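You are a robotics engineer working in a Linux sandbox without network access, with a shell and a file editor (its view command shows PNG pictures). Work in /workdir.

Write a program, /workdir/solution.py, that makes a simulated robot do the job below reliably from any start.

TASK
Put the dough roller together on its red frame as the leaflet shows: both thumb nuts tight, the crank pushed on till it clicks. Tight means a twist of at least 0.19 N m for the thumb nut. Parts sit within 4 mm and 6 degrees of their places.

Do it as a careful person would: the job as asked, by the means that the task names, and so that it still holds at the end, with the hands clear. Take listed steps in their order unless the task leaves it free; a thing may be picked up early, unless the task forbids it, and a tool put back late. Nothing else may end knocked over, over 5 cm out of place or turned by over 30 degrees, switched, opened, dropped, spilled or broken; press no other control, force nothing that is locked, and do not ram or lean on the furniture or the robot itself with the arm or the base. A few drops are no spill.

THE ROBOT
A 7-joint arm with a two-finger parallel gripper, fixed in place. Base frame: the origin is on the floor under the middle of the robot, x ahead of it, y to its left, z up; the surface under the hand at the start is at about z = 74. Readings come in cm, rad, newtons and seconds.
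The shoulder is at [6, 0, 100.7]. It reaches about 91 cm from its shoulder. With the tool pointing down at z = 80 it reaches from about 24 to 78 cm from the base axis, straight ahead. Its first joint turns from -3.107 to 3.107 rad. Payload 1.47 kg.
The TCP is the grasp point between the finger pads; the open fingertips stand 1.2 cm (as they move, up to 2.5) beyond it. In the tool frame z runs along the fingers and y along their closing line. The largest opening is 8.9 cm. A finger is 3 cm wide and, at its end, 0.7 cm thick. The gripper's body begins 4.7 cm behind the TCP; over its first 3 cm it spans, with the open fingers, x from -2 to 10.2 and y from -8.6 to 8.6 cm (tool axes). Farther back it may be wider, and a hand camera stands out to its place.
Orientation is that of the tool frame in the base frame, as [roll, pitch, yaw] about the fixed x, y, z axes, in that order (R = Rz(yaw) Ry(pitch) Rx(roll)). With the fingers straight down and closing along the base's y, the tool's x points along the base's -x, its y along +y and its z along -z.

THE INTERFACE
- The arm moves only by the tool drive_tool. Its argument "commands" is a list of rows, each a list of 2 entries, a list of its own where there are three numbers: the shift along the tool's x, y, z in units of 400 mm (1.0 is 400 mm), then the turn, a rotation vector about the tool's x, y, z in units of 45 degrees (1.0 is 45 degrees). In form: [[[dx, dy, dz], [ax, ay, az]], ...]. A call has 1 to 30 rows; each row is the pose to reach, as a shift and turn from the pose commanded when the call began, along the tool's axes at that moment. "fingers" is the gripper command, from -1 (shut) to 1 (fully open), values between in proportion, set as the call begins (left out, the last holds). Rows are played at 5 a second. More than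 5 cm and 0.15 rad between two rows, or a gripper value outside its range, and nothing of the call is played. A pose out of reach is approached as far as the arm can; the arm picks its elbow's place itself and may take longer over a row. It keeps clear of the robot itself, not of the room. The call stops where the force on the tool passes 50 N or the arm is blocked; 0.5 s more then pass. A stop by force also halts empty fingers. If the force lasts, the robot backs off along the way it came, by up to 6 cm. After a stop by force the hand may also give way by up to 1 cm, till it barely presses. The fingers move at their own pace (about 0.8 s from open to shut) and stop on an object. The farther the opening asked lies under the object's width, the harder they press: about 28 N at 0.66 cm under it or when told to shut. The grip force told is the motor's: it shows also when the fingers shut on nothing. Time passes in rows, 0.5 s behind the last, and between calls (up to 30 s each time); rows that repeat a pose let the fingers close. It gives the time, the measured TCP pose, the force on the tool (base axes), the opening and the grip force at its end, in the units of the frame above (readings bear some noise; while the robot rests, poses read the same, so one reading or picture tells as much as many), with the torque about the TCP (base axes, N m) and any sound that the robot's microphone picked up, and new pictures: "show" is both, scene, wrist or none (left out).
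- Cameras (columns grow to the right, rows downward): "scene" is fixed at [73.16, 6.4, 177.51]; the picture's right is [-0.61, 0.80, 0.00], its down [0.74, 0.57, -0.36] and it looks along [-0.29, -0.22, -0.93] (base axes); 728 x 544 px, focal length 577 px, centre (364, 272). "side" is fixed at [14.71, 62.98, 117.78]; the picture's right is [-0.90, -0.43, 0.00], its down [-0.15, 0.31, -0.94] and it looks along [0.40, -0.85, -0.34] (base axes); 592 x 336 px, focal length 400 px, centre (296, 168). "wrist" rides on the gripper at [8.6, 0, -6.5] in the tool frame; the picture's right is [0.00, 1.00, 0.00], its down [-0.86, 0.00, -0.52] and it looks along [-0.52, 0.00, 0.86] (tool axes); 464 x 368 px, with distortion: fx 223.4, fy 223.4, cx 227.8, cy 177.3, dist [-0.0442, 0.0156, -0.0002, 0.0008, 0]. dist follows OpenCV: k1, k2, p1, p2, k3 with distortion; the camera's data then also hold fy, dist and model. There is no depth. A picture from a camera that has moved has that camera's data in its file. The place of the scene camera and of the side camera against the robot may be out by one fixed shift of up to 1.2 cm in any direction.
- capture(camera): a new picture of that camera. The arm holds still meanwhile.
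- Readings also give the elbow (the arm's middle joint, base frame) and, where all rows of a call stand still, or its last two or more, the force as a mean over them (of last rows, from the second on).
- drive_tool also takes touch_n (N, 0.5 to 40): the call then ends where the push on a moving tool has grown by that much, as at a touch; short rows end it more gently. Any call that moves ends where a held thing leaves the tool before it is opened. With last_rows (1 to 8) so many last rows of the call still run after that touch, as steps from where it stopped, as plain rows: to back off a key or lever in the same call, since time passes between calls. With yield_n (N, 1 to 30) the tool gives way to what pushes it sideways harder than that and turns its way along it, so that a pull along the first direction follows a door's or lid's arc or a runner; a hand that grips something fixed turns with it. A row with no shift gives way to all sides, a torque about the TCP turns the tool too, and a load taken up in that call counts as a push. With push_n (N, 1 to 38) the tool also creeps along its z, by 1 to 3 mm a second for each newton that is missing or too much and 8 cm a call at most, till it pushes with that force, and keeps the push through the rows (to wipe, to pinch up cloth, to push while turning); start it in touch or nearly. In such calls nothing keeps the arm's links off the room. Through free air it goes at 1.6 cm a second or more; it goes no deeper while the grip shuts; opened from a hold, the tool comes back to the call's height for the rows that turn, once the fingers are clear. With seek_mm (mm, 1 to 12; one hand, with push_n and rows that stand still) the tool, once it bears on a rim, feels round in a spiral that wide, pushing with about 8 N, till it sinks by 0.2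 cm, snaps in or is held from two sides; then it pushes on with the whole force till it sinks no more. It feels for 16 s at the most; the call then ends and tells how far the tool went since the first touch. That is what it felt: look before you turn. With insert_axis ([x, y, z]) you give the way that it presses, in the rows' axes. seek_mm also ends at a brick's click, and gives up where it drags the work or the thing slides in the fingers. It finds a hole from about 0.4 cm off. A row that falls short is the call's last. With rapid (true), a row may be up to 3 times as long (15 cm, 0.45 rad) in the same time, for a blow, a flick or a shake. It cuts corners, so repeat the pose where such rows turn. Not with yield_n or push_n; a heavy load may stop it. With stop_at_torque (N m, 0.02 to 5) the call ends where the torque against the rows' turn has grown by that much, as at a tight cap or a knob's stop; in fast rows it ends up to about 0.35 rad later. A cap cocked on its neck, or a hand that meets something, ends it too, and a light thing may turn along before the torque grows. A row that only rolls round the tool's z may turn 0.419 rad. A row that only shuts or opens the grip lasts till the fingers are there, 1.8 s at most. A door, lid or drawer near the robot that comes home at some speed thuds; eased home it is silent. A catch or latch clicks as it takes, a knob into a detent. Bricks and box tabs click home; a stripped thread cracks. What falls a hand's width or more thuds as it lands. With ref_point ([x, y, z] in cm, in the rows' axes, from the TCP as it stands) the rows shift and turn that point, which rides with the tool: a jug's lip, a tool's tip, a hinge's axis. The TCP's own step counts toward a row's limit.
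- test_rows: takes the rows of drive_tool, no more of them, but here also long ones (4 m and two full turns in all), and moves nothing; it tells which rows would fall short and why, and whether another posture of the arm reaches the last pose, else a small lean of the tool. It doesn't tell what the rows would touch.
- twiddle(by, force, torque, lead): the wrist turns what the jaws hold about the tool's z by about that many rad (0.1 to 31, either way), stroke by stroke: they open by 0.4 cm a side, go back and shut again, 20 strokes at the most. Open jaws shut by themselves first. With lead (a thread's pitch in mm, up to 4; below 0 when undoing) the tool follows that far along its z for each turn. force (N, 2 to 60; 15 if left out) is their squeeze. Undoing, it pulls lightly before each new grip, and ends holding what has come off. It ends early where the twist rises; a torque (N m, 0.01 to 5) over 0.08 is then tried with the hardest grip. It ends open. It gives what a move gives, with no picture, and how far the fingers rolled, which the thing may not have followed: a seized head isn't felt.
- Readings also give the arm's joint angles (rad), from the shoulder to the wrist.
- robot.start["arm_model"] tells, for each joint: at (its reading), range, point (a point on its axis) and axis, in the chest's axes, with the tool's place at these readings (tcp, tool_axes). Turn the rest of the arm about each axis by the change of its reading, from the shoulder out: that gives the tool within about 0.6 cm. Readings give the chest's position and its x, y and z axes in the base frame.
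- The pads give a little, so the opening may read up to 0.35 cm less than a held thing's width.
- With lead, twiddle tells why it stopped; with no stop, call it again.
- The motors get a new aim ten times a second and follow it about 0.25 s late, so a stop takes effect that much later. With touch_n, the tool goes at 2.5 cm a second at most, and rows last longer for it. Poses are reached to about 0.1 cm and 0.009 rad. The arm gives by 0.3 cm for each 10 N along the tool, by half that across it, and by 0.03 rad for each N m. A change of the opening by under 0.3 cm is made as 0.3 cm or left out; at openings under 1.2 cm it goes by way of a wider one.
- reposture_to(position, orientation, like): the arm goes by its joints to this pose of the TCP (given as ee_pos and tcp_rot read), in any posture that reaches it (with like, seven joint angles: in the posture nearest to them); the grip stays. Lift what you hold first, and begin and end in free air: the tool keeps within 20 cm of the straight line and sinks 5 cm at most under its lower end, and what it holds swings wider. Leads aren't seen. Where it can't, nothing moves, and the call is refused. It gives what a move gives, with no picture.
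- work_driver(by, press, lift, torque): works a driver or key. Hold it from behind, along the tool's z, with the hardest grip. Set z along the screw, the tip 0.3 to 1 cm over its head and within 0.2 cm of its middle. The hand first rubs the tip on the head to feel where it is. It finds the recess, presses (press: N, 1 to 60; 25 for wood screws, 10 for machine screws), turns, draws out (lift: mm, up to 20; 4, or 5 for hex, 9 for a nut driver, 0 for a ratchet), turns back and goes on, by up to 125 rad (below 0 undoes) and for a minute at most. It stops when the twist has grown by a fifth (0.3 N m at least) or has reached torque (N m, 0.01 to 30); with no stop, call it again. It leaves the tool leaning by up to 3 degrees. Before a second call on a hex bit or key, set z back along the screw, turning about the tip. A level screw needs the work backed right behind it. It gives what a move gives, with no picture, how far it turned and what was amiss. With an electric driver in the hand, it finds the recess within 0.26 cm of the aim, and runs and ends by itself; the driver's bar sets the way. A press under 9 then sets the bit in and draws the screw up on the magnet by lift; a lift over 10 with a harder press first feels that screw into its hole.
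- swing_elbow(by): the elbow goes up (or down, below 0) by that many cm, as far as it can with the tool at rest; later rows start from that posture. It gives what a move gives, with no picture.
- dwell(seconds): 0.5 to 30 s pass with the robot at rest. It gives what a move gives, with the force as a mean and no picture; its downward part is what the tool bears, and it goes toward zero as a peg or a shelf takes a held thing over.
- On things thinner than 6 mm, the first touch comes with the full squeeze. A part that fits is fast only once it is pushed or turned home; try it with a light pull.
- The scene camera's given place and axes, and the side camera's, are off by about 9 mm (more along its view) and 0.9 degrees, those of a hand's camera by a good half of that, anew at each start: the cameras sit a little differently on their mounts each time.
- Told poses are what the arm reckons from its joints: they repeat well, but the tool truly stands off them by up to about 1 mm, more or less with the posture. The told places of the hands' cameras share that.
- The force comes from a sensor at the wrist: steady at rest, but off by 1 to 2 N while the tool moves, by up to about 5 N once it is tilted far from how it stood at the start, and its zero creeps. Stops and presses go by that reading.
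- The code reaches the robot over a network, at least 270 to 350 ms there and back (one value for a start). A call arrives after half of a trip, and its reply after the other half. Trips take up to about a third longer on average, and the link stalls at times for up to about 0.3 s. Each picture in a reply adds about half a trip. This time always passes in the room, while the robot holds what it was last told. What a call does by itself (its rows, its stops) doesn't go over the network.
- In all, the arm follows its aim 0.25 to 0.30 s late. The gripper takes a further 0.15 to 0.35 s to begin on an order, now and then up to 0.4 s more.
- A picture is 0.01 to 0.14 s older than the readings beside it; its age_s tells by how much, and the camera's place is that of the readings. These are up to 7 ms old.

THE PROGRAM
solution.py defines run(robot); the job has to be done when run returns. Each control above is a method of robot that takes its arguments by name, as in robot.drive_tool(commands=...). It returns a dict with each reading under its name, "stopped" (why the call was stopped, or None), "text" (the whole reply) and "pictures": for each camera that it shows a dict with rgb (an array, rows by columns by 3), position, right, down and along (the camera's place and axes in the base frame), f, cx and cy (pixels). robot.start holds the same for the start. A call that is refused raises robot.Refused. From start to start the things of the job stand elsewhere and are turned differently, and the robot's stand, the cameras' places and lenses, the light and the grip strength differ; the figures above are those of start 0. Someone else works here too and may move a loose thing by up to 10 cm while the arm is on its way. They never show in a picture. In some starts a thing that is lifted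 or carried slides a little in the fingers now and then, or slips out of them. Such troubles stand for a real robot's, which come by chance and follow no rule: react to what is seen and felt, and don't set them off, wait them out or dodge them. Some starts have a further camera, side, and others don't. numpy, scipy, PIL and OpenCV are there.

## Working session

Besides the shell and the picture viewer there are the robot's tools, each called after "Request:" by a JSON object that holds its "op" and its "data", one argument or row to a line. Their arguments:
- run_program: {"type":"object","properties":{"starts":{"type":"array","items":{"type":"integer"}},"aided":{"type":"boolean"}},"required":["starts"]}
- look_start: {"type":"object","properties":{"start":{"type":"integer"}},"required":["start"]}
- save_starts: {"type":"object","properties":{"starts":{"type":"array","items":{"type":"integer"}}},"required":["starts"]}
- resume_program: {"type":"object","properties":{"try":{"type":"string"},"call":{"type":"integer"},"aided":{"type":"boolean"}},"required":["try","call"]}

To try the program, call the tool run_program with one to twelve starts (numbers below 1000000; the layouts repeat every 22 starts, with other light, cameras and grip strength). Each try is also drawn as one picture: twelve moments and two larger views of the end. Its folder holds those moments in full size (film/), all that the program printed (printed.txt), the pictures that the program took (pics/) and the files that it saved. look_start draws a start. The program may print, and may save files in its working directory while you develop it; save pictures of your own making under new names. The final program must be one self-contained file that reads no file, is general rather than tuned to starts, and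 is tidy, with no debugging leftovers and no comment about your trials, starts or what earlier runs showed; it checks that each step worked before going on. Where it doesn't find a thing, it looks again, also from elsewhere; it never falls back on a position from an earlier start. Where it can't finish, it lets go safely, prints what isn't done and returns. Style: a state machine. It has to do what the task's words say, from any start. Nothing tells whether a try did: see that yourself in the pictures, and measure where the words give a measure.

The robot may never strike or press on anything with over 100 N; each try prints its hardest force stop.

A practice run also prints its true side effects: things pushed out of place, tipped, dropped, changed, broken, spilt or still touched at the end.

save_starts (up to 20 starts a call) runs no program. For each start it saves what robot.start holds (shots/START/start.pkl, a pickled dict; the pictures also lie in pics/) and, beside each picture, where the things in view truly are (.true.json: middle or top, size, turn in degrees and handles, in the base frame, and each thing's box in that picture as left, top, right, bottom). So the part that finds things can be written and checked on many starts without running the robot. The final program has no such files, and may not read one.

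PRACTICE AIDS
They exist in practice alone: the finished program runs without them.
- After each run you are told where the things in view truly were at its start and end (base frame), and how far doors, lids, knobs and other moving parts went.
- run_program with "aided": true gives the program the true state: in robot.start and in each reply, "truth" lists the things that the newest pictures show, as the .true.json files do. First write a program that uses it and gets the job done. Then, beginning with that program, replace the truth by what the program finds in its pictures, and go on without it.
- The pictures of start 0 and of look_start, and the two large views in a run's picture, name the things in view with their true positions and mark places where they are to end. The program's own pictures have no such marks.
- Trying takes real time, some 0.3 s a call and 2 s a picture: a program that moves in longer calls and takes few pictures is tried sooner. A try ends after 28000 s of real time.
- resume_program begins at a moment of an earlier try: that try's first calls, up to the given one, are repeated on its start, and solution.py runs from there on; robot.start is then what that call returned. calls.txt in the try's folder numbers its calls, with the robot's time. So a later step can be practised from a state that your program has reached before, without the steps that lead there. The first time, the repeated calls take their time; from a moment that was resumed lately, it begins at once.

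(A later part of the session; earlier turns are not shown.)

```bash
cd /workdir; cat src/c_*.py src/d_*.py
```

```text
# ---------------------------------------------------------------- seeing

def grain(image, light):
    """Edge strength from 0 to 1 times the edge normal's doubled angle, as complex numbers."""
    gx, gy = (cv2.Sobel(image, cv2.CV_32F, dx, 1 - dx, scale=0.125) / light[..., None] for dx in (1, 0))
    xx, yy, xy = (gx * gx).mean(axis=2), (gy * gy).mean(axis=2), (gx * gy).mean(axis=2)
    return (xx - yy + 2j * xy) / (cv2.dilate(xx + yy, np.ones((3, 3))) + 0.022 ** 2)


def sample(image, pixels, method=cv2.INTER_LINEAR):
    pixels = np.asarray(pixels, np.float32)
    grid = pixels if pixels.ndim == 3 else pixels[None]
    values = cv2.remap(image, grid[..., 0], grid[..., 1], method, borderMode=cv2.BORDER_REPLICATE)
    return values if pixels.ndim == 3 else values[0]


class Picture:
    """One picture with its camera's data and the robot's own parts that may hide things in it."""

    def __init__(self, camera, data, mounts, tool, own_parts):
        self.camera, self.mounts, self.tool, self.own_parts = camera, mounts, tool, own_parts
        self.told = pose(data["position"])
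        self.told[:3, :3] = Rotation.from_matrix(np.array([data[k] for k in ("right", "down", "along")]).T).as_matrix()
        self.f = np.array([data["f"], data.get("fy", data["f"])])
        self.centre = np.array([data["cx"], data["cy"]])
        self.dist = np.array(data.get("dist", np.zeros(5)), float)
        rgb = np.asarray(data["rgb"])
        self.size = np.array(rgb.shape[1::-1])
        few = rgb[::4, ::4].reshape(-1, 3) + 1.0
        few = few[few[:, 1] > np.percentile(few[:, 1], 30)]
        hue = few / few[:, 1:2]
        off = norm(hue - np.median(hue, axis=0))
        white = np.median(hue[off <= np.median(off)], axis=0)
        self.rgb = cv2.GaussianBlur((rgb / white).astype(np.float32), (0, 0), 0.6)
        small = cv2.resize(self.rgb.mean(axis=2), None, fx=0.25, fy=0.25, interpolation=cv2.INTER_AREA)
        table = cv2.medianBlur(np.clip(small, 0, 255).astype(np.uint8), 31 if camera == "wrist" else 21)
        self.light = cv2.GaussianBlur(cv2.resize(table.astype(np.float32), tuple(self.size)), (0, 0), 6) + 3
        self.plain = self.rgb / self.light[..., None]
        self.edges = grain(self.rgb, self.light).astype(np.complex64).view(np.float32).reshape(*rgb.shape[:2], 2)

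    @property
    def pose(self):
        return self.told @ self.mounts[self.camera]

    def pixels(self, points):
        """Pixels of points that are given in the camera's frame."""
        depth = np.maximum(points[..., 2], 0.5)
        x, y = np.clip(points[..., 0] / depth, -2, 2), np.clip(points[..., 1] / depth, -2, 2)
        k1, k2, p1, p2, k3 = self.dist
        rr = x * x + y * y
        radial = 1 + rr * (k1 + rr * (k2 + rr * k3))
        return np.stack([x * radial + 2 * p1 * x * y + p2 * (rr + 2 * x * x),
                         y * radial + 2 * p2 * x * y + p1 * (rr + 2 * y * y)], axis=-1) * self.f + self.centre

    def project(self, points):
        return self.pixels(apply(inverse(self.pose), points))

    def holds(self, pixels, border=4):
        return ((pixels > border) & (pixels < self.size - 1 - border)).all(axis=-1)

    def hidden(self, points, bodies):
        """Which of the points (base frame) lie behind these bodies or behind the robot."""
        out = np.zeros(len(points), bool)
        for shape, T in list(bodies) + self.own_parts:
            back = inverse(T)
            out |= shape.hides(apply(back, points), apply(back, self.pose[:3, 3]), 0.0)
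        return out

    def uncovered(self, bodies, ground=TABLE):
        """A mask of the pixels that show neither the robot nor what these bodies have above a height."""
        mask = np.ones(self.size[::-1], np.uint8)
        ticks = np.array(list(itertools.product(np.linspace(0, 1, 4), repeat=3)))
        for shape, T in list(bodies) + self.own_parts:
            for lo, hi in zip(shape.lo, shape.hi):
                points = apply(T, lo + ticks * (hi - lo))
                if points[:, 2].max() < ground + 0.45:
                    continue
                points = apply(inverse(self.pose), np.maximum(points, (-np.inf, -np.inf, ground)))
                points = points[points[:, 2] > 1]
                if len(points) > 2:
                    cv2.fillConvexPoly(mask, cv2.convexHull(self.pixels(points).round().astype(np.int32)), 0)
        return cv2.erode(mask, np.ones((5, 5)), borderValue=0).astype(np.float32)

    def edge_samples(self, shape, T, bodies):
        """The visible edge samples of a body: their places on it, their pixels and the edges' normals."""
        M = inverse(self.pose) @ T
        points, tangents = shape.seen_from(inverse(M)[:3, 3])
        seen = apply(M, points)
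        pixels = self.pixels(seen)
        along = (self.pixels(apply(M, points + 0.01 * tangents)) - pixels) / 0.01
        keep = self.holds(pixels) & (seen[:, 2] > 2) & (norm(along) * seen[:, 2] > 0.25 * self.f[0])
        share = len(points)
        keep[keep] = ~self.hidden(apply(T, points[keep]), bodies)
        along = along[keep] / norm(along[keep])[:, None]
        return points[keep], pixels[keep], along[:, ::-1] * (-1, 1), keep.sum() / max(share, 1)

    def nearest_edges(self, pixels, normals, reach):
        """Offsets along the normals to the best edge within reach, and those edges' contrasts."""
        steps = np.arange(-reach - 1, reach + 1.01, 0.5)
        line = pixels[:, None] + steps[:, None] * normals[:, None]
        beside = (normals[:, ::-1] * (1, -1))[:, None]
        profile = sum(sample(self.rgb, line + k * beside, cv2.INTER_CUBIC) for k in (-1, 0, 1)) / 3
        slope = norm(profile[:, 2:] - profile[:, :-2]) / sample(self.light, pixels)[:, None]
        left, mid, right = slope[:, :-2], slope[:, 1:-1], slope[:, 2:]
        merit = np.where((mid > left) & (mid >= right), mid * np.exp(-0.5 * (steps[2:-2] / reach) ** 2), 0)
        rows, best = np.arange(len(pixels)), merit.argmax(axis=1)
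        left, mid, right = left[rows, best], mid[rows, best], right[rows, best]
        offset = steps[2:-2][best] + 0.25 * (left - right) / np.minimum(left - 2 * mid + right, -1e-6)
        return offset, mid * (merit[rows, best] > 0)

    def support(self, shape, T, bodies):
        """How well the picture's edges bear out a body at this pose, and the share of it in view."""
        _, pixels, normals, share = self.edge_samples(shape, T, bodies)
        if len(pixels) < 8:
            return 0.0, 0.0
        doubled = np.c_[normals[:, 0] ** 2 - normals[:, 1] ** 2, 2 * normals[:, 0] * normals[:, 1]]
        return float((sample(self.edges, pixels) * doubled).sum(axis=1).mean()), share

    def supports(self, shape, T, guesses, bodies):
        """A quick and lenient support for each of many poses near T."""
        points, _, normals, _ = self.edge_samples(shape, T, bodies)
        if len(points) < 8:
            return np.zeros(len(guesses))
        some = slice(None, None, len(points) // 100 + 1)
        doubled = np.c_[normals[:, 0] ** 2 - normals[:, 1] ** 2, 2 * normals[:, 0] * normals[:, 1]][some]
        edges, scores = cv2.GaussianBlur(self.edges, (0, 0), 1.2), []
        for M in np.array_split(inverse(self.pose) @ guesses, len(guesses) // 4000 + 1):
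            pixels = self.pixels(points[some] @ M[:, :3, :3].transpose(0, 2, 1) + M[:, None, :3, 3])
            scores.append((sample(edges, pixels) * doubled).sum(axis=2).mean(axis=1))
        return np.concatenate(scores)

    def tint_at(self, name, points, bodies):
        """The mean match of a tint at the visible ones of these points; None if they are out of sight."""
        pixels = self.project(points)
        pixels = pixels[self.holds(pixels, 1) & ~self.hidden(points, bodies)]
        return float(tint(name, sample(self.plain, pixels)).mean()) if len(pixels) > 2 else None

    def sharpness(self, point):
        """Pixels per cm at a point."""
        return self.f[0] / norm(self.pose[:3, 3] - point)


def fit(sightings, spread, reaches):
    """Finds the small changes x that lay the shapes' edges on the pictures' edges.

    A sighting is (picture, shape, place, bodies): place(x) is the shape's pose as that picture's camera
    has it, and the bodies may hide it. `spread` tells how large each entry of x is likely to be.
    """
    spread = np.array(spread, float)
    x = np.zeros(len(spread))
    nudges = np.vstack([0 * spread, 1e-4 * np.eye(len(x))])
    for reach in reaches:
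        misses, slopes, trust = [], [], []
        for picture, shape, place, bodies in sightings:
            points, pixels, normals, _ = picture.edge_samples(shape, place(x), bodies)
            if len(points) < 6:
                continue
            offset, contrast = picture.nearest_edges(pixels, normals, reach)
            back = inverse(picture.pose)
            moved = np.array([((picture.pixels(apply(back @ place(x + d), points)) - pixels) * normals).sum(axis=1)
                              for d in nudges])
            misses.append(moved[0] - offset)
            slopes.append((moved[1:] - moved[0]).T / 1e-4)
            trust.append(ramp(contrast, 0.02, 0.1))
        if not misses:
            break
        miss, J, trust = np.concatenate(misses), np.vstack(slopes), np.concatenate(trust)
        step = np.zeros(len(x))
        for scale in (1, 0.6, 0.4, 0.33, 0.33):
            weight = trust / (1 + ((miss + J @ step) / (scale * reach)) ** 2) ** 2 / max(1, reach / 1.5) ** 2
            step = -np.linalg.solve(J.T @ (J * weight[:, None]) + np.diag(spread ** -2.0),
                                    J.T @ (weight * miss) + x / spread ** 2)
        x = x + step
    return x


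def slid(T, x):
    """The pose T moved over the table by x[0], x[1] and turned about the vertical by x[2]."""
    return pose(T[:3, 3] + (x[0], x[1], 0), (0, 0, x[2])) @ pose(-T[:3, 3]) @ T


def settle_on_table(kind, T, pictures, bodies, reaches):
    sightings = [(p, kind.shape, lambda x: slid(T, x), bodies) for p in pictures]
    return slid(T, fit(sightings, (1, 1, 0.3 if kind.period or abs(T[2, 2]) < 0.9 else 1e-6), reaches))


def rate(kind, T, pictures, bodies):
    """How sure the pictures make it that a part of this kind is at T: 1 for a part in plain view."""
    total = weights = 0.0
    tint_name = "shaded" if kind.lying_of(T).edgewise else kind.tint
    for picture in pictures:
        edges, share = picture.support(kind.shape, T, bodies)
        colour = picture.tint_at(tint_name, apply(T, kind.patch), bodies) if share > 0.2 else None
        if colour is not None:
            weight = share ** 2 * picture.sharpness(T[:3, 3]) ** 2
            total, weights = total + weight * edges * (0.25 + 0.75 * colour), weights + weight
    return total / (weights + 2.0) / kind.clarity


def track(kind, T, pivot, spans, spread, pictures, bodies):
    """Finds a part that was thought to be at T and may have shifted along and turned about the pivot's axes.

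    `spans` holds the values to try for the three shifts and the three turns.
    """
    changes = np.array(list(itertools.product(*spans)), float)
    moves = np.tile(np.eye(4), (len(changes), 1, 1))
    moves[:, :3, :3], moves[:, :3, 3] = Rotation.from_rotvec(changes[:, 3:]).as_matrix(), changes[:, :3]
    guesses = pivot @ moves @ inverse(pivot) @ T
    score = sum(picture.supports(kind.shape, T, guesses, bodies) for picture in pictures)
    starts = [0 * changes[0]]
    for _ in range(4):
        starts.append(changes[score.argmax()])
        score[norm((changes - starts[-1]) * (1, 1, 1, 2, 2, 2)) < 0.3] = -1
    found = []
    for start in starts:
        def place(x):
            return pivot @ pose((start + x)[:3], (start + x)[3:]) @ inverse(pivot) @ T
        U = place(fit([(picture, kind.shape, place, bodies) for picture in pictures], spread, (4, 3, 2, 2)))
        found.append((U, rate(kind, U, pictures, bodies)))
    return max(found, key=lambda f: f[1] * (1 - 0.08 * min(apart(f[0], T), 1.5)))


class Overhead:
    """Pictures redrawn as seen from straight above, on a grid over a stretch of the table or of a higher ground."""

    def __init__(self, pictures, bodies, middle, half, cell, ground=TABLE):
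        self.pictures, self.cell, self.ground = pictures, cell, ground
        self.masks = [p.uncovered(bodies, ground) for p in pictures]
        self.grid = np.stack(np.meshgrid(*(m + np.arange(-h, h, cell) for m, h in zip(middle, half))), axis=-1)

    def layer(self, z, tint_name):
        """The edges and the tint that the pictures agree on at one height."""
        points = np.dstack([self.grid, np.full(self.grid.shape[:2], z)]).astype(np.float32)
        edges = colour = total = 0
        for picture, mask in zip(self.pictures, self.masks):
            pixels, eye = picture.project(points), picture.pose[:3, 3]
            reach = norm(points - eye)
            weight = sample(mask, pixels) * np.minimum(picture.f[0] / reach, 12) ** 2 * ((eye[2] - z) / reach) ** 2
            if weight.any():
                edges = edges + weight * grain(sample(picture.rgb, pixels), sample(picture.light, pixels))
                colour = colour + weight * tint(tint_name, sample(picture.plain, pixels))
                total = total + weight
        total = total + np.full(self.grid.shape[:2], 2.0)
        return edges / total, colour / total

    def stamp(self, points, values, radius):
        size = int(radius / self.cell) + 3
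        kernel = np.zeros((2 * size + 1,) * 2, np.float32)
        spot = points[:, :2] / self.cell + size
        for corner in itertools.product((0, 1), repeat=2):
            cell = np.floor(spot).astype(int) + corner
            np.add.at(kernel, (cell[:, 1], cell[:, 0]), values * (1 - abs(spot - cell)).prod(axis=1) / len(points))
        return kernel

    def candidates(self, kind, lying, count):
        """The likeliest poses of a kind of part that lies in the given way."""
        period = kind.period if abs(lying.pose[2, 2]) > 0.9 else 2 * np.pi
        z, lying = lying.level, lying.pose
        points, tangents = kind.shape.seen_from(apply(inverse(lying), (0, 0, 1e3)))
        points, tangents = apply(lying, points), tangents @ lying[:3, :3].T
        keep = (abs(points[:, 2] - z) < 0.6) & (abs(tangents[:, 2]) < 0.6)
        points, doubled = points[keep], -np.exp(2j * np.arctan2(tangents[keep, 1], tangents[keep, 0]))
        patch = apply(lying, kind.patch)
        radius = norm(np.vstack([points, patch])[:, :2]).max()
        edges, colour = self.layer(self.ground + z, kind.tint)
        layers = [np.ascontiguousarray(a, np.float32) for a in (edges.real, edges.imag, colour)]
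        best, best_yaw = np.full(self.grid.shape[:2], -1.0), np.zeros(self.grid.shape[:2])
        for yaw in np.linspace(0, period, max(1, int(period / max(2 * self.cell / radius, 0.05))), endpoint=False):
            turn, turned = flat(0, 0, yaw), doubled * np.exp(2j * yaw)
            kernels = (self.stamp(apply(turn, points), turned.real, radius),
                       self.stamp(apply(turn, points), turned.imag, radius), self.stamp(apply(turn, patch), 1, radius))
            a, b, c = (cv2.filter2D(layer, -1, k, borderType=cv2.BORDER_CONSTANT) for layer, k in zip(layers, kernels))
            score = (a + b) * (0.15 + c)
            best_yaw[score > best] = yaw
            best = np.maximum(best, score)
        found = []
        while len(found) < count and best.max() > 0.06:
            peak = np.unravel_index(best.argmax(), best.shape)
            found.append(flat(*self.grid[peak], best_yaw[peak], self.ground) @ lying)
            best[norm(self.grid - self.grid[peak]) < max(1.5, 0.5 * radius)] = -1
        return found
# ---------------------------------------------------------------- moving

class Setback(Exception):
    """A step did not go as it should."""

    weight = 1


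class Deadlock(Setback):
    """A whole search has shown no way to go on."""

    weight = 4


class Lost(Setback):
    """The held part has left the fingers."""


def tool_pose(position, yaw, lean=(0, 0)):
    """The tool pointing down, with its camera's side away from `yaw`, then leaned so that it points along `lean`."""
    return pose(position, (lean[1], -lean[0], 0)) @ pose(turn=(0, 0, yaw)) @ POINTING_DOWN


def gap(shape, T, other, U, within):
    """The distance between two bodies, or `within` if it is larger."""
    least = within
    radius = norm(other.hi.max(axis=0) - other.lo.min(axis=0)) / 2
    if shape.distance(other.middle(inverse(T) @ U)[None])[0] > radius + within:
        return within
    for a, b, M in ((shape, other, inverse(U) @ T), (other, shape, inverse(T) @ U)):
        points = apply(M, a.outline(Z * 1e3)[0] if a.limbs else a.points)
        points = points[((points > b.lo.min(axis=0) - within) & (points < b.hi.max(axis=0) + within)).all(axis=1)]
        if len(points):
            least = min(least, b.distance(points).min())
    return least


class Arm:
    """The robot's arm: its readings, its reach and its moves."""

    def __init__(self, robot):
        self.robot = robot
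        start = robot.start
        self.shoulder = np.array(start["chest position"]) + start["arm_model"]["point"][1]
        self.mounts = {name: np.eye(4) for name in ("scene", "side", "wrist")}
        self.holding = None
        self.read(start)
        self.aim = self.at.copy()

    def read(self, reply):
        self.reply = reply
        self.at = pose(reply["ee_pos"], Rotation.from_euler("xyz", reply["tcp_rot"]).as_rotvec())
        self.opening = reply["opening"]
        self.force = np.array(reply.get("mean force", reply["contact_force"]))

    def picture(self, camera="wrist", reply=None):
        """The camera's picture from a reply that holds one, or else a new one."""
        reply = reply or self.reply
        if camera not in reply.get("pictures", {}):
            reply = self.robot.capture(camera=camera)
        hand = hand_shape(self.opening)
        own = [(hand.fingers, self.at)] if camera == "wrist" else [(hand, self.at)] + self.links()
        return Picture(camera, reply["pictures"][camera], self.mounts, self.at, own)

    def wrist(self, T):
        back = apply(T, -WRIST_BACK * Z)
        inward = self.shoulder - back
        inward -= T[:3, 2] * (inward @ T[:3, 2])
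        return back + WRIST_OFFSET * inward / norm(inward)

    def slack(self, T):
        """By how much the arm could stretch beyond this pose."""
        return UPPER_ARM + FOREARM - norm(self.wrist(T) - self.shoulder)

    def spine(self, T):
        """Points along the wrist and the forearm, with the elbow up."""
        wrist = self.wrist(T)
        length = min(norm(wrist - self.shoulder), UPPER_ARM + FOREARM)
        out = (wrist - self.shoulder) / norm(wrist - self.shoulder)
        up = (Z - out * out[2]) / norm(Z - out * out[2])
        along = (UPPER_ARM ** 2 - FOREARM ** 2 + length ** 2) / (2 * length)
        elbow = self.shoulder + along * out + np.sqrt(max(UPPER_ARM ** 2 - along ** 2, 0)) * up
        return np.vstack([apply(T, np.outer((-21, -25), Z)), np.linspace(wrist, elbow, 8)])

    def links(self):
        """Boxes round the arm's links as they stand."""
        elbow = np.array(self.reply["elbow"])
        points = np.vstack([self.spine(self.at)[:2], np.linspace(self.wrist(self.at), elbow, 5),
                            np.linspace(elbow, self.shoulder, 4), self.shoulder - np.outer((10, 20), Z)])
        boxes = Shape()
        for point in points:
            boxes.solid(*(point[:, None] + (-7.5, 7.5)))
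        return [(boxes, np.eye(4))]

    def polar(self, T):
        """Bearing, radius, height, twist and lean: straight lines in these keep the wrist joints in range."""
        offset = T[:3, 3] - self.shoulder
        bearing = np.arctan2(offset[1], offset[0])
        axis = T[:3, 2]
        lean = axis[:2] / max(norm(axis[:2]), 1e-9) * np.arccos(np.clip(-axis[2], -1, 1))
        yaw = yaw_of(inverse(pose(turn=(lean[1], -lean[0], 0))) @ T @ POINTING_DOWN)
        lean = apply(pose(turn=(0, 0, -bearing)), (*lean, 0))[:2]
        return np.array([bearing, norm(offset[:2]), T[2, 3], (yaw - bearing) % (2 * np.pi), *lean])

    def posture(self):
        """The polar form of the present aim, with the twist that the last joint really has."""
        q = self.polar(self.aim)
        q[3] += 2 * np.pi * round((np.pi - self.reply["joint angles"][6] - q[3]) / (2 * np.pi))
        return q

    def unpolar(self, q):
        return pose((*self.shoulder[:2], 0), (0, 0, q[0])) @ tool_pose((q[1], 0, q[2]), q[3], q[4:])

    def bend(self, T):
        """About how far the wrist is bent forward; near zero its joints have to swing widely."""
        _, radius, _, _, outward, _ = self.polar(T)
        return (1.1 * radius - 20) * DEG - 1.45 * outward

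    def reaches(self, T, slack=0.8):
        """Whether the arm stretches so far and its last joint, which a sideways lean also turns, stays in range."""
        (_, radius, _, twist, _, sideways), bend = self.polar(T), self.bend(T)
        swing = np.clip(1.15 * np.arctan2(np.sin(sideways) * np.cos(bend), max(np.sin(bend), 0.02)), -1.9, 1.9)
        return radius > 26 and max(abs(twist - np.pi), abs(twist - np.pi + swing)) < 165 * DEG and self.slack(T) > slack

    def pulled_in(self, T, slack=1.0):
        for _ in range(6):
            short = slack - self.slack(T)
            if short < 0.05:
                break
            T = self.unpolar(self.polar(T) - (0, short, 0, 0, 0, 0))
        return T

    def drive(self, path, opening=None, **options):
        """Plays one call of poses; tells whether it ran to its end."""
        steps = [inverse(self.aim) @ T for T in path]
        rows = [[(D[:3, 3] / 40).tolist(), (turn_of(D) / (np.pi / 4)).tolist()] for D in steps]
        if opening is not None:
            options["fingers"] = float(np.clip(2 * opening / FULL_OPENING - 1, -1, 1))
        before = self.aim
        self.read(self.robot.drive_tool(commands=rows, **options))
        whole = not self.reply["stopped"] and not any(key.startswith("out of reach") for key in self.reply)
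        self.aim = path[-1]
        if not whole:
            line = [between(A, B, k) for A, B in zip([before] + path, path) for k in np.linspace(0, 1, 21)]
            self.aim = min(line, key=lambda T: apart(T, self.at) + 10 * norm(turn_of(inverse(T) @ self.at)))
        if apart(self.aim, self.at) > 0.7 or norm(turn_of(inverse(self.aim) @ self.at)) > 0.05:
            self.aim, whole = self.at, False
        if "the measured one" in self.reply["text"]:
            self.aim = self.at
        if self.holding and (self.opening < 0.55 * self.holding or "left the tool" in (self.reply["stopped"] or "")):
            raise Lost("the part has left the fingers")
        return whole

    def follow(self, path, opening=None, show=None, **options):
        """Plays a path of any length; the picture is taken at its end."""
        calls = -(-len(path) // 30)
        for k, rows in enumerate(np.array_split(np.arange(len(path)), calls)):
            if show and k == calls - 1:
                options["show"] = show
            if not self.drive([path[i] for i in rows], opening, **options):
                return False
        return True

    def straighten(self, T):
        """Goes to a pose by the joints, into the posture with the elbow up."""
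        bearing, _, _, twist, _, _ = self.polar(T)
        like = [float(bearing), 0.2, 0.0, 1.7, 0.0, 1.25, float(np.pi - twist)]
        orientation = Rotation.from_matrix(T[:3, :3]).as_euler("xyz").tolist()
        self.read(self.robot.reposture_to(position=T[:3, 3].tolist(), orientation=orientation, like=like))
        self.aim = T if apart(T, self.at) < 0.5 else self.at

    def line(self, goal, step=2.0, start=None):
        start = self.aim if start is None else start
        count = max(apart(start, goal) / step, norm(turn_of(inverse(start) @ goal)) / min(0.14, step / 8), 1)
        count = int(np.ceil(count - 1e-6))
        return [between(start, goal, (k + 1) / count) for k in range(count)]

    def trim(self, goal, tries=2, **options):
        """Takes out what the measured pose still lacks; for use in free air."""
        for _ in range(tries):
            if apart(goal, self.at) < 0.035 and norm(turn_of(inverse(goal) @ self.at)) < 0.003:
                break
            self.aim = self.at
            self.follow(self.line(goal, 1.0), **options)

    def grip(self, opening, rows=4):
        self.drive([self.aim] * rows, opening)
```

```bash
cd /workdir; cat src/e_*.py src/f_*.py
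```

```text
# ---------------------------------------------------------------- what is where

class Part:
    def __init__(self, kind):
        self.kind, self.pose, self.fitted = kind, None, False
        self.last_seen, self.tumbled, self.bound_for = None, False, np.zeros(3)

    @property
    def loose(self):
        return self.pose is not None and not self.fitted

    @property
    def body(self):
        return self.kind.shape, self.pose


class Bench:
    """Knows where the things are, and moves the arm among them."""

    def __init__(self, robot):
        self.arm = Arm(robot)
        self.frame = self.leaflet = self.rest = None
        kinds = [LONG_ROLLER, SHORT_ROLLER, PLATE, BOARD, BOARD, CRANK] + 2 * [BRASS, SPACER, TOP_BLOCK, NUT]
        self.parts = [Part(kind) for kind in kinds]
        self.held = self.in_hand = self.lay = self.fumbled = None
        self.shunned = []

    def fixtures(self):
        known = [(FRAME.shape, self.frame), (LEAFLET, self.leaflet)] + [p.body for p in self.parts if p.fitted]
        return [body for body in known if body[1] is not None]

    def bodies(self, *but):
        loose = [p.body for p in self.parts if p.loose and p is not self.held]
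        rest = [] if self.rest is None else [(ROLLER_REST, self.rest)]
        skipped = [p.pose for p in but]
        return [body for body in self.fixtures() + loose + rest if not any(body[1] is T for T in skipped)]

    def clearance(self, T, opening, bodies, within=2.0, load=None):
        """The least distance of the hand, the forearm and a load (shape, pose in the hand) to the bodies."""
        movers = [(hand_shape(opening), T)] + ([(load[0], T @ load[1])] if load else [])
        spine = self.arm.spine(T)
        least = min(within, spine[:, 2].min() - 6.5 - TABLE)
        for shape, U in bodies + [(fence, self.frame) for fence in FENCES if self.leaflet is not None]:
            least = min(least, shape.distance(apply(inverse(U), spine)).min() - 6.5)
            for mover, V in movers:
                least = gap(mover, V, shape, U, max(least, 0.01)) if least > 0 else least
        return least

    def headroom(self, T, opening, load):
        """The height over the table of the lowest point of the hand and its load."""
        movers = [(hand_shape(opening), T)] + ([(load[0], T @ load[1])] if load else [])
        return min(shape.lowest(U) for shape, U in movers) - TABLE

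    def detour(self, start, goal):
        """The places to pass so that a load is not carried over the frame or close by it without need."""
        a, b, hub = (complex(*apply(inverse(self.frame), p)[:2]) for p in (start[:3, 3], goal[:3, 3], self.arm.shoulder))
        corners = [complex(x, y) for x in (-19, 13) for y in (-18, 18)]
        porches = [complex(x, b.imag) for x in (-19, 13)] + [complex(b.real, y) for y in (-18, 18)]
        ways = [list(way) for count in range(3) for way in itertools.permutations(corners, count)]

        def cost(way):
            arcs = [hub + np.geomspace(p - hub, q - hub, 20) for p, q in zip([a] + way, way + [b])]
            near = [ramp(np.hypot(np.maximum(abs(arc.real) - 7, 0), np.maximum(abs(arc.imag) - 8, 0)), 11, 0) for arc in arcs]
            return sum(1 + abs(arc[-1] - arc[0]) * (1 + 8 * (share ** 2).mean()) for arc, share in zip(arcs, near))

        way = min(ways + [way + [porch] for way in ways for porch in porches], key=cost)
        return [self.frame @ flat(place.real, place.imag, 0, 0) for place in way]

    def outlines(self, goal):
        """The corners, in polar form, of ever higher paths to the goal."""
        a, b = self.arm.posture(), self.arm.polar(goal)
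        places = self.detour(self.arm.aim, goal) if self.held else []
        if not places:
            yield [a, b]
        for z in TABLE + np.arange(8, 34, 3):
            passes = [np.r_[self.arm.polar(T)[:2], z, (a + (b - a) * (k + 1) / len(places))[3:]] for k, T in enumerate(places)]
            top = max(z, b[2])
            if z > min(a[2], b[2]):
                yield [a, np.r_[a[:2], max(z, a[2]), a[3:]], *passes, *(np.r_[q[:2], top, q[3:]] for q in passes[-1:] + [b]), b]

    def route(self, goal, opening):
        """A free path to the goal: straight if that is clear, else over an arch that is high enough."""
        arm, bodies = self.arm, self.bodies()
        load = (self.held.kind.shape, self.in_hand) if self.held else None
        ends = [(T, self.clearance(T, opening, bodies, load=load)) for T in (arm.aim, goal)]
        floor = min([2.0] + [self.headroom(T, opening, load) - 0.3 for T, _ in ends])
        for widest, knots in itertools.product((1.8, 0.7), self.outlines(goal)):
            path = []
            for q, r in zip(knots, knots[1:]):
                A, B = arm.unpolar(q), arm.unpolar(r)
                turn = abs(r[0] + r[3] - q[0] - q[3]) + 1.2 * norm((r - q)[4:]) + 0.5 * abs(r[0] - q[0]) * norm(q[4:])
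                count = int(np.ceil(max(apart(A, B) / 3.8, turn / 0.135) - 1e-6))
                path += [arm.unpolar(q + (r - q) * (k + 1) / count) for k in range(count)]
            slack = min(1.0, arm.slack(goal), arm.slack(arm.aim))
            path = [arm.pulled_in(T, slack) for T in path[:-1]] + [goal]
            halves = [between(A, B, 0.5) for A, B in zip([arm.aim] + path, path)]
            for T in path[:-1] + halves:
                margin = min([widest] + [0.6 * room + 0.2 * apart(T, end) for end, room in ends])
                if self.headroom(T, opening, load) < floor or self.clearance(T, opening, bodies, load=load) < margin - 0.05:
                    break
            else:
                return [T for A, B in zip([arm.aim] + path, path) for T in self.split(A, B)]
        raise Setback("no free way")

    @staticmethod
    def split(A, B):
        count = int(max(apart(A, B) / 4.9, norm(turn_of(inverse(A) @ B)) / 0.148)) + 1
        return [between(A, B, (k + 1) / count) for k in range(count)]

    def untangle(self, bearing, twist):
        """Brings the arm into its plain posture, high above the table."""
        arm, q = self.arm, self.arm.posture()
        if q[2] < TABLE + 29:
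            arm.follow(arm.line(arm.pulled_in(at_height(arm.aim, TABLE + 30)), 4.0))
        arm.straighten(arm.unpolar(np.array([bearing, 46, TABLE + 32, twist, 0, 0])))

    def travel(self, goal, opening=None, show=None):
        arm = self.arm
        for _ in range(2):
            path = self.route(goal, arm.opening if opening is None else max(opening, arm.opening))
            if arm.follow(path + [goal] * bool(show), opening, show):
                return
            if arm.reply["stopped"]:
                break
            self.untangle(arm.polar(self.frame)[0], arm.polar(goal)[3])
        raise Setback("the arm was held up on its way")

    def viewpoint(self, target, distance, yaw, lean=(0, 0)):
        """The tool pose from which the hand's camera looks at a point."""
        T = tool_pose((0, 0, 0), yaw, lean)
        return shifted(T, target - apply(T, CAMERA_PLACE + distance * CAMERA_LOOK))

    def look(self, goal, opening=None):
        self.travel(self.arm.pulled_in(goal), opening, "wrist")
        return self.arm.picture()

    def rise(self):
        """Takes the hand straight up, till it is clear of what stands round it."""
        arm = self.arm
        near_frame = self.frame is not None and apart(at_height(arm.at, TABLE), self.frame) < 16
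        height = TABLE + (22 if near_frame else 10)
        if arm.at[2, 3] < height:
            arm.follow(arm.line(arm.pulled_in(at_height(arm.aim, height), 0.6)))

    def withdraw(self):
        bearing, _, _, twist, _, _ = self.arm.posture()
        self.travel(self.arm.unpolar(np.array([bearing, 40, TABLE + 32, twist, 0, 0])))
# ---------------------------------------------------------------- finding things

def remounted(picture, T, x):
    """Where a thing at T would seem to be if the camera sat otherwise on its mount by x."""
    return picture.pose @ inverse(pose(x[:3], x[3:6])) @ inverse(picture.pose) @ T


def spot_frame(pictures):
    """The rough place of the frame, as the largest red patch on the table; None if there is none."""
    overhead = Overhead(pictures, [], (50, 0), (45, 70), 0.5)
    red = cv2.blur(overhead.layer(TABLE + 2, "red")[1].astype(np.float32), (29, 29))
    return overhead.grid[np.unravel_index(red.argmax(), red.shape)] if red.max() > 0.45 else None


def measure_frame(bench, near, views):
    """Finds the frame's pose and the true mount of the hand's camera together, from views all round."""
    guesses = [T for p in views for T in Overhead([p], [], near, (18, 18), 0.3).candidates(FRAME, FRAME.lyings[0], 1)]
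    if len(guesses) < 3:
        return False
    yaw = np.angle(np.exp(4j * np.array([yaw_of(T) for T in guesses])).sum()) / 4
    middle = np.median([T[:2, 3] for T in guesses], axis=0)
    T = max((flat(*middle, yaw + k * np.pi / 2) for k in range(4)),
            key=lambda T: sum(p.tint_at("white", apply(T, LABEL), [(FRAME.shape, raised(T, -0.1))]) or 0 for p in views))
    sightings = [(p, FRAME.shape, lambda x, p=p: remounted(p, slid(T, x[6:]), x), []) for p in views]
    x = fit(sightings, (0.5, 0.5, 0.5, 0.01, 0.01, 0.01, 1, 1, 0.1), (14, 12, 10, 8, 6, 5, 4, 3, 2, 1.5, 1.5))
    if min(p.support(FRAME.shape, place(x), [])[0] for p, _, place, _ in sightings) < 0.3:
        return False
    bench.arm.mounts["wrist"] = bench.arm.mounts["wrist"] @ pose(x[:3], x[3:6])
    bench.frame = slid(T, x[6:])
    return True


def find_leaflet(bench, pictures):
    """The pose of the leaflet, which stands behind the frame."""
    slope = pose(turn=(0, -LEAFLET_SLOPE, 0))
    guesses = np.array([bench.frame @ flat(x, y, yaw * DEG, 0) @ slope
                        for x in np.arange(14, 36, 1.0) for y in np.arange(-18, 18, 1.5) for yaw in range(-12, 13, 2)])
    rim, inward = LEAFLET.points[::3], np.cross(Z, LEAFLET.tangents[::3]) * -0.9
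    score = np.zeros(len(guesses))
    for picture in pictures:
        level, seen = picture.plain.mean(axis=2), picture.uncovered([(FRAME.shape, bench.frame)])
        inner, outer = (picture.project(points @ guesses[:, :3, :3].transpose(0, 2, 1) + guesses[:, None, :3, 3])
                        for points in (rim + inward, rim - inward))
        step = np.clip(sample(level, inner) - sample(level, outer), -0.2, 0.2)
        score += (step * sample(seen, inner) * sample(seen, outer)).mean(axis=1)
    T = guesses[score.argmax()]
    return slid(T, fit([(p, LEAFLET, lambda x: slid(T, x), bench.fixtures()) for p in pictures], (1, 1, 0.05), (5, 3, 2)))


def grounds(bench, part):
    """The middles of the raised flat tops on which a dropped part may come to lie."""
    slabs = [p for p in bench.parts if p.kind in (BOARD, PLATE) and p is not part and p.pose is not None]
    tops = [p.kind.shape.middle(p.pose) + 0.5 * Z for p in slabs if abs(p.pose[2, 2]) > 0.99]
    return tops + [T[:3, 3] + Z * height for T, height in ((bench.frame, BASE_TOP), (bench.rest, 0.8)) if T is not None]


def sighting(bench, part, T, pictures, reaches=(3, 2, 1.5, 1.5)):
    """A guess at a loose part's pose, refined, and how sure it is."""
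    bodies = bench.bodies(part)
    T = settle_on_table(part.kind, T, pictures, bodies, reaches)
    return T, rate(part.kind, T, pictures, bodies)


def propped(bench, part, T, pictures):
    """A guess at a loose part's pose, refined on the chance that it leans on something, and how sure it is."""
    kind, bodies = part.kind, bench.bodies(part)
    pivot = pose(apply(T, kind.patch).mean(axis=0))

    def place(x):
        return pivot @ pose(x[:3], x[3:]) @ inverse(pivot) @ T

    U = place(fit([(p, kind.shape, place, bodies) for p in pictures], (1, 1, 1, 0.3, 0.3, 0.3), (12, 10, 8, 6, 5, 4, 3, 2, 2)))
    return U, rate(kind, U, pictures, bodies) - 0.12


def can_rest(bench, part, T):
    """Whether the part, at this pose, would be borne by something and sunk in nothing."""
    shape = part.kind.shape
    cores = apply(T, (shape.lo + shape.hi) / 2)
    borne = shape.lowest(T) < TABLE + (1.0 if part.kind in (LONG_ROLLER, SHORT_ROLLER) else 0.35)
    for other, U in bench.bodies(part):
        room = min(gap(shape, T, other, U, 0.5), other.distance(apply(inverse(U), cores)).min())
        if room < -0.35 and other is not ROLLER_REST:
            return False
        borne |= room < 0.35
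    return borne and shape.lowest(T) > TABLE - 0.3


def find_part(bench, part, pictures, middle, half, tumbled=False):
    """Looks for a part on a stretch of the table: lying as it was laid out, or else in any way and on any thing."""
    kind, part.pose = part.kind, None
    bodies, cell = bench.bodies(), 0.2 if max(half) > 8 else 0.1
    overheads = [Overhead(pictures, bodies, middle, half, cell)]
    for top in grounds(bench, part) if tumbled else ():
        low, high = np.maximum(top[:2] - 12, middle - half), np.minimum(top[:2] + 12, middle + half)
        if (high - low > 6).all():
            overheads.append(Overhead(pictures, bodies, (low + high) / 2, (high - low) / 2, cell, top[2]))
    guesses = [T for overhead in overheads for lying in kind.lyings[:None if tumbled else 1]
               for T in overhead.candidates(kind, lying, 2)]
    found = sorted((sighting(bench, part, T, pictures) for T in guesses), key=lambda f: -f[1])
    if tumbled and len(pictures) > 1 and not any(sure > 0.8 and can_rest(bench, part, T) for T, sure in found):
        found = sorted(found + [propped(bench, part, T, pictures) for T, _ in found[:6]], key=lambda f: -f[1])
    T, sure = next((f for f in found if f[1] > 0.55 and (not tumbled or can_rest(bench, part, f[0]))), (None, 0))
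    if sure < 0.75 or max(half) < 40: print(f"  find {kind.name[:9]} {sure:.2f}", [(kind.shape.middle(f[0]).round(1).tolist(), kind.lyings.index(kind.lying_of(f[0])), "t" * int(kind.is_tilted(f[0])), round(float(f[1]), 2)) for f in found[:2]])  # DEV
    if T is not None:
        part.pose = part.last_seen = T


def refresh(bench, picture):
    """Brings what is known of the loose parts in view up to date; those that have gone are sought nearby."""
    for part in bench.parts:
        if not part.loose or part is bench.held:
            continue
        lying = part.kind.lying_of(part.pose)
        if part.pose[2, 3] > TABLE + lying.pose[2, 3] + 2 or part.kind.is_tilted(part.pose):
            continue
        was, sharpness = part.pose, picture.sharpness(part.pose[:3, 3])
        if sharpness < 6.5 or picture.support(*part.body, bench.bodies(part))[1] < 0.75:
            continue
        T, sure = sighting(bench, part, was, [picture])
        if sure < 0.9 or sharpness > 11:
            stance = flat(*was[:2, 3], 0)
            near = span(-0.6, 0.6, 1.5 / sharpness)
            turns = span(-0.12, 0.12, 0.04) if part.kind.period else (0,)
            T, sure = track(part.kind, was, stance, (near, near, (0,), (0,), (0,), turns),
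                            (1, 1, 1e-6, 1e-6, 1e-6, 0.3 if part.kind.period else 1e-6), [picture], bench.bodies(part))
        print(f"  see {part.kind.name[:9]} moved {apart(T, was):.2f} sure {sure:.2f}") if sure < 0.7 or apart(T, was) > 0.3 else 0  # DEV
        if sure > 0.55:
            part.pose = part.last_seen = T
        elif sharpness > 8:
            find_part(bench, part, [picture], was[:2, 3], (14, 14), lying is not part.kind.lyings[0])


def overview(bench, target, distance, twist=np.pi):
    """A picture of a place on the table from above it, taken as near to this twist and distance as can be."""
    arm = bench.arm
    bearing = arm.polar(flat(*target[:2], 0))[0]
    outward = np.array([np.cos(bearing), np.sin(bearing)])
    for extra, turn, lean in itertools.product((0, 5, 10, 16), (0, 0.5, 1), span(0, 40, 8) * DEG):
        T = bench.viewpoint(target, distance + extra, bearing + twist + turn * (np.pi - twist), lean * outward)
        if arm.reaches(T) and bench.clearance(T, FULL_OPENING, bench.bodies()) > 1.5:
            return bench.look(T, FULL_OPENING)
    return bench.look(arm.unpolar(np.array([bearing, 60, TABLE + 32, np.pi, 0.3, 0])), FULL_OPENING)


def examine(bench, part):
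    """Looks closely at a part from two sides, to tell in which way it lies."""
    target = apply(part.pose, part.kind.patch).mean(axis=0)
    twists = (125 * DEG, 235 * DEG)[::1 if bench.arm.posture()[3] < np.pi else -1]
    reach = norm(part.kind.shape.hi.max(axis=0) - part.kind.shape.lo.min(axis=0))
    views = [overview(bench, target, 15 + 0.6 * reach, twist) for twist in twists]
    find_part(bench, part, views, target[:2], (7, 7), tumbled=True)
    DEBUG.extend((p, [part.body] * (part.pose is not None)) for p in views)  # DEV
    part.tumbled = part.pose is None


def seek(bench, part, attempt):
    """Looks for a missing part, first where it was last, then all over the table."""
    places = [apply(bench.frame, (x, y, 0)) for x, y in ((-16, -38), (12, -40), (13, -8), (-16, -8), (-14, 24), (12, 24))]
    if part.last_seen is not None:
        places.sort(key=lambda place: norm(place - part.last_seen[:3, 3]))
        places.insert(0, at_height(part.last_seen, TABLE)[:3, 3])
    for place in places:
        views = []
        for twists in ((180,), (105, 255))[:2 if part.tumbled or part.last_seen is not None else 1]:
            views += [overview(bench, place, 30 - attempt / 2, (twist + wrap(10 * attempt, 120)) * DEG) for twist in twists]
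            for other in bench.parts:
                if other.pose is None and (other is part or not other.tumbled):
                    find_part(bench, other, views, place[:2], (24, 24), other.tumbled)
            if part.pose is not None and part.tumbled:
                examine(bench, part)
            if part.pose is not None:
                return
    part.tumbled = True
    raise Deadlock("the %s is not to be seen" % part.kind.name)


def survey(bench, attempt):
    """Finds the frame, the leaflet and the loose parts."""
    arm = bench.arm
    near = spot_frame([arm.picture("scene"), arm.picture("wrist")])
    for bearing in (0, -0.7, 0.7):
        if near is None:
            picture = bench.look(arm.unpolar(np.array([bearing, 48, TABLE + 36, np.pi, 0, 0])), FULL_OPENING)
            near = spot_frame([picture, arm.picture("scene")])
    if near is None:
        raise Setback("the frame is not to be seen")
    bench.frame = flat(*near, 0)
    bearing = arm.polar(bench.frame)[0]
    twists = np.array([25, 115, 205, 295] if arm.posture()[3] < np.pi else [335, 245, 155, 65]) * DEG
    if abs(arm.reply["joint angles"][2]) > 0.5:
        bench.untangle(bearing, twists[0])
    views = [bench.look(bench.viewpoint(np.r_[near, TABLE + 7], 29 + attempt, bearing + twist), FULL_OPENING) for twist in twists]
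    if not measure_frame(bench, near, views):
        raise Setback("the frame could not be measured")
    bench.leaflet = find_leaflet(bench, views)
    views += [overview(bench, apply(bench.frame, (x, y, 0)), 34) for x, y in ((4, -33), (0, 24))]
    reach = abs(bench.frame[:2, :2]) @ (32, 46)
    for part in bench.parts:
        find_part(bench, part, views, apply(bench.frame, (0, -7, 0))[:2], reach)
    rollers = [part.pose for part in bench.parts if part.kind in (LONG_ROLLER, SHORT_ROLLER) and part.loose]
    if len(rollers) == 2:
        bench.rest = at_height(between(*rollers, 0.5), TABLE)
```

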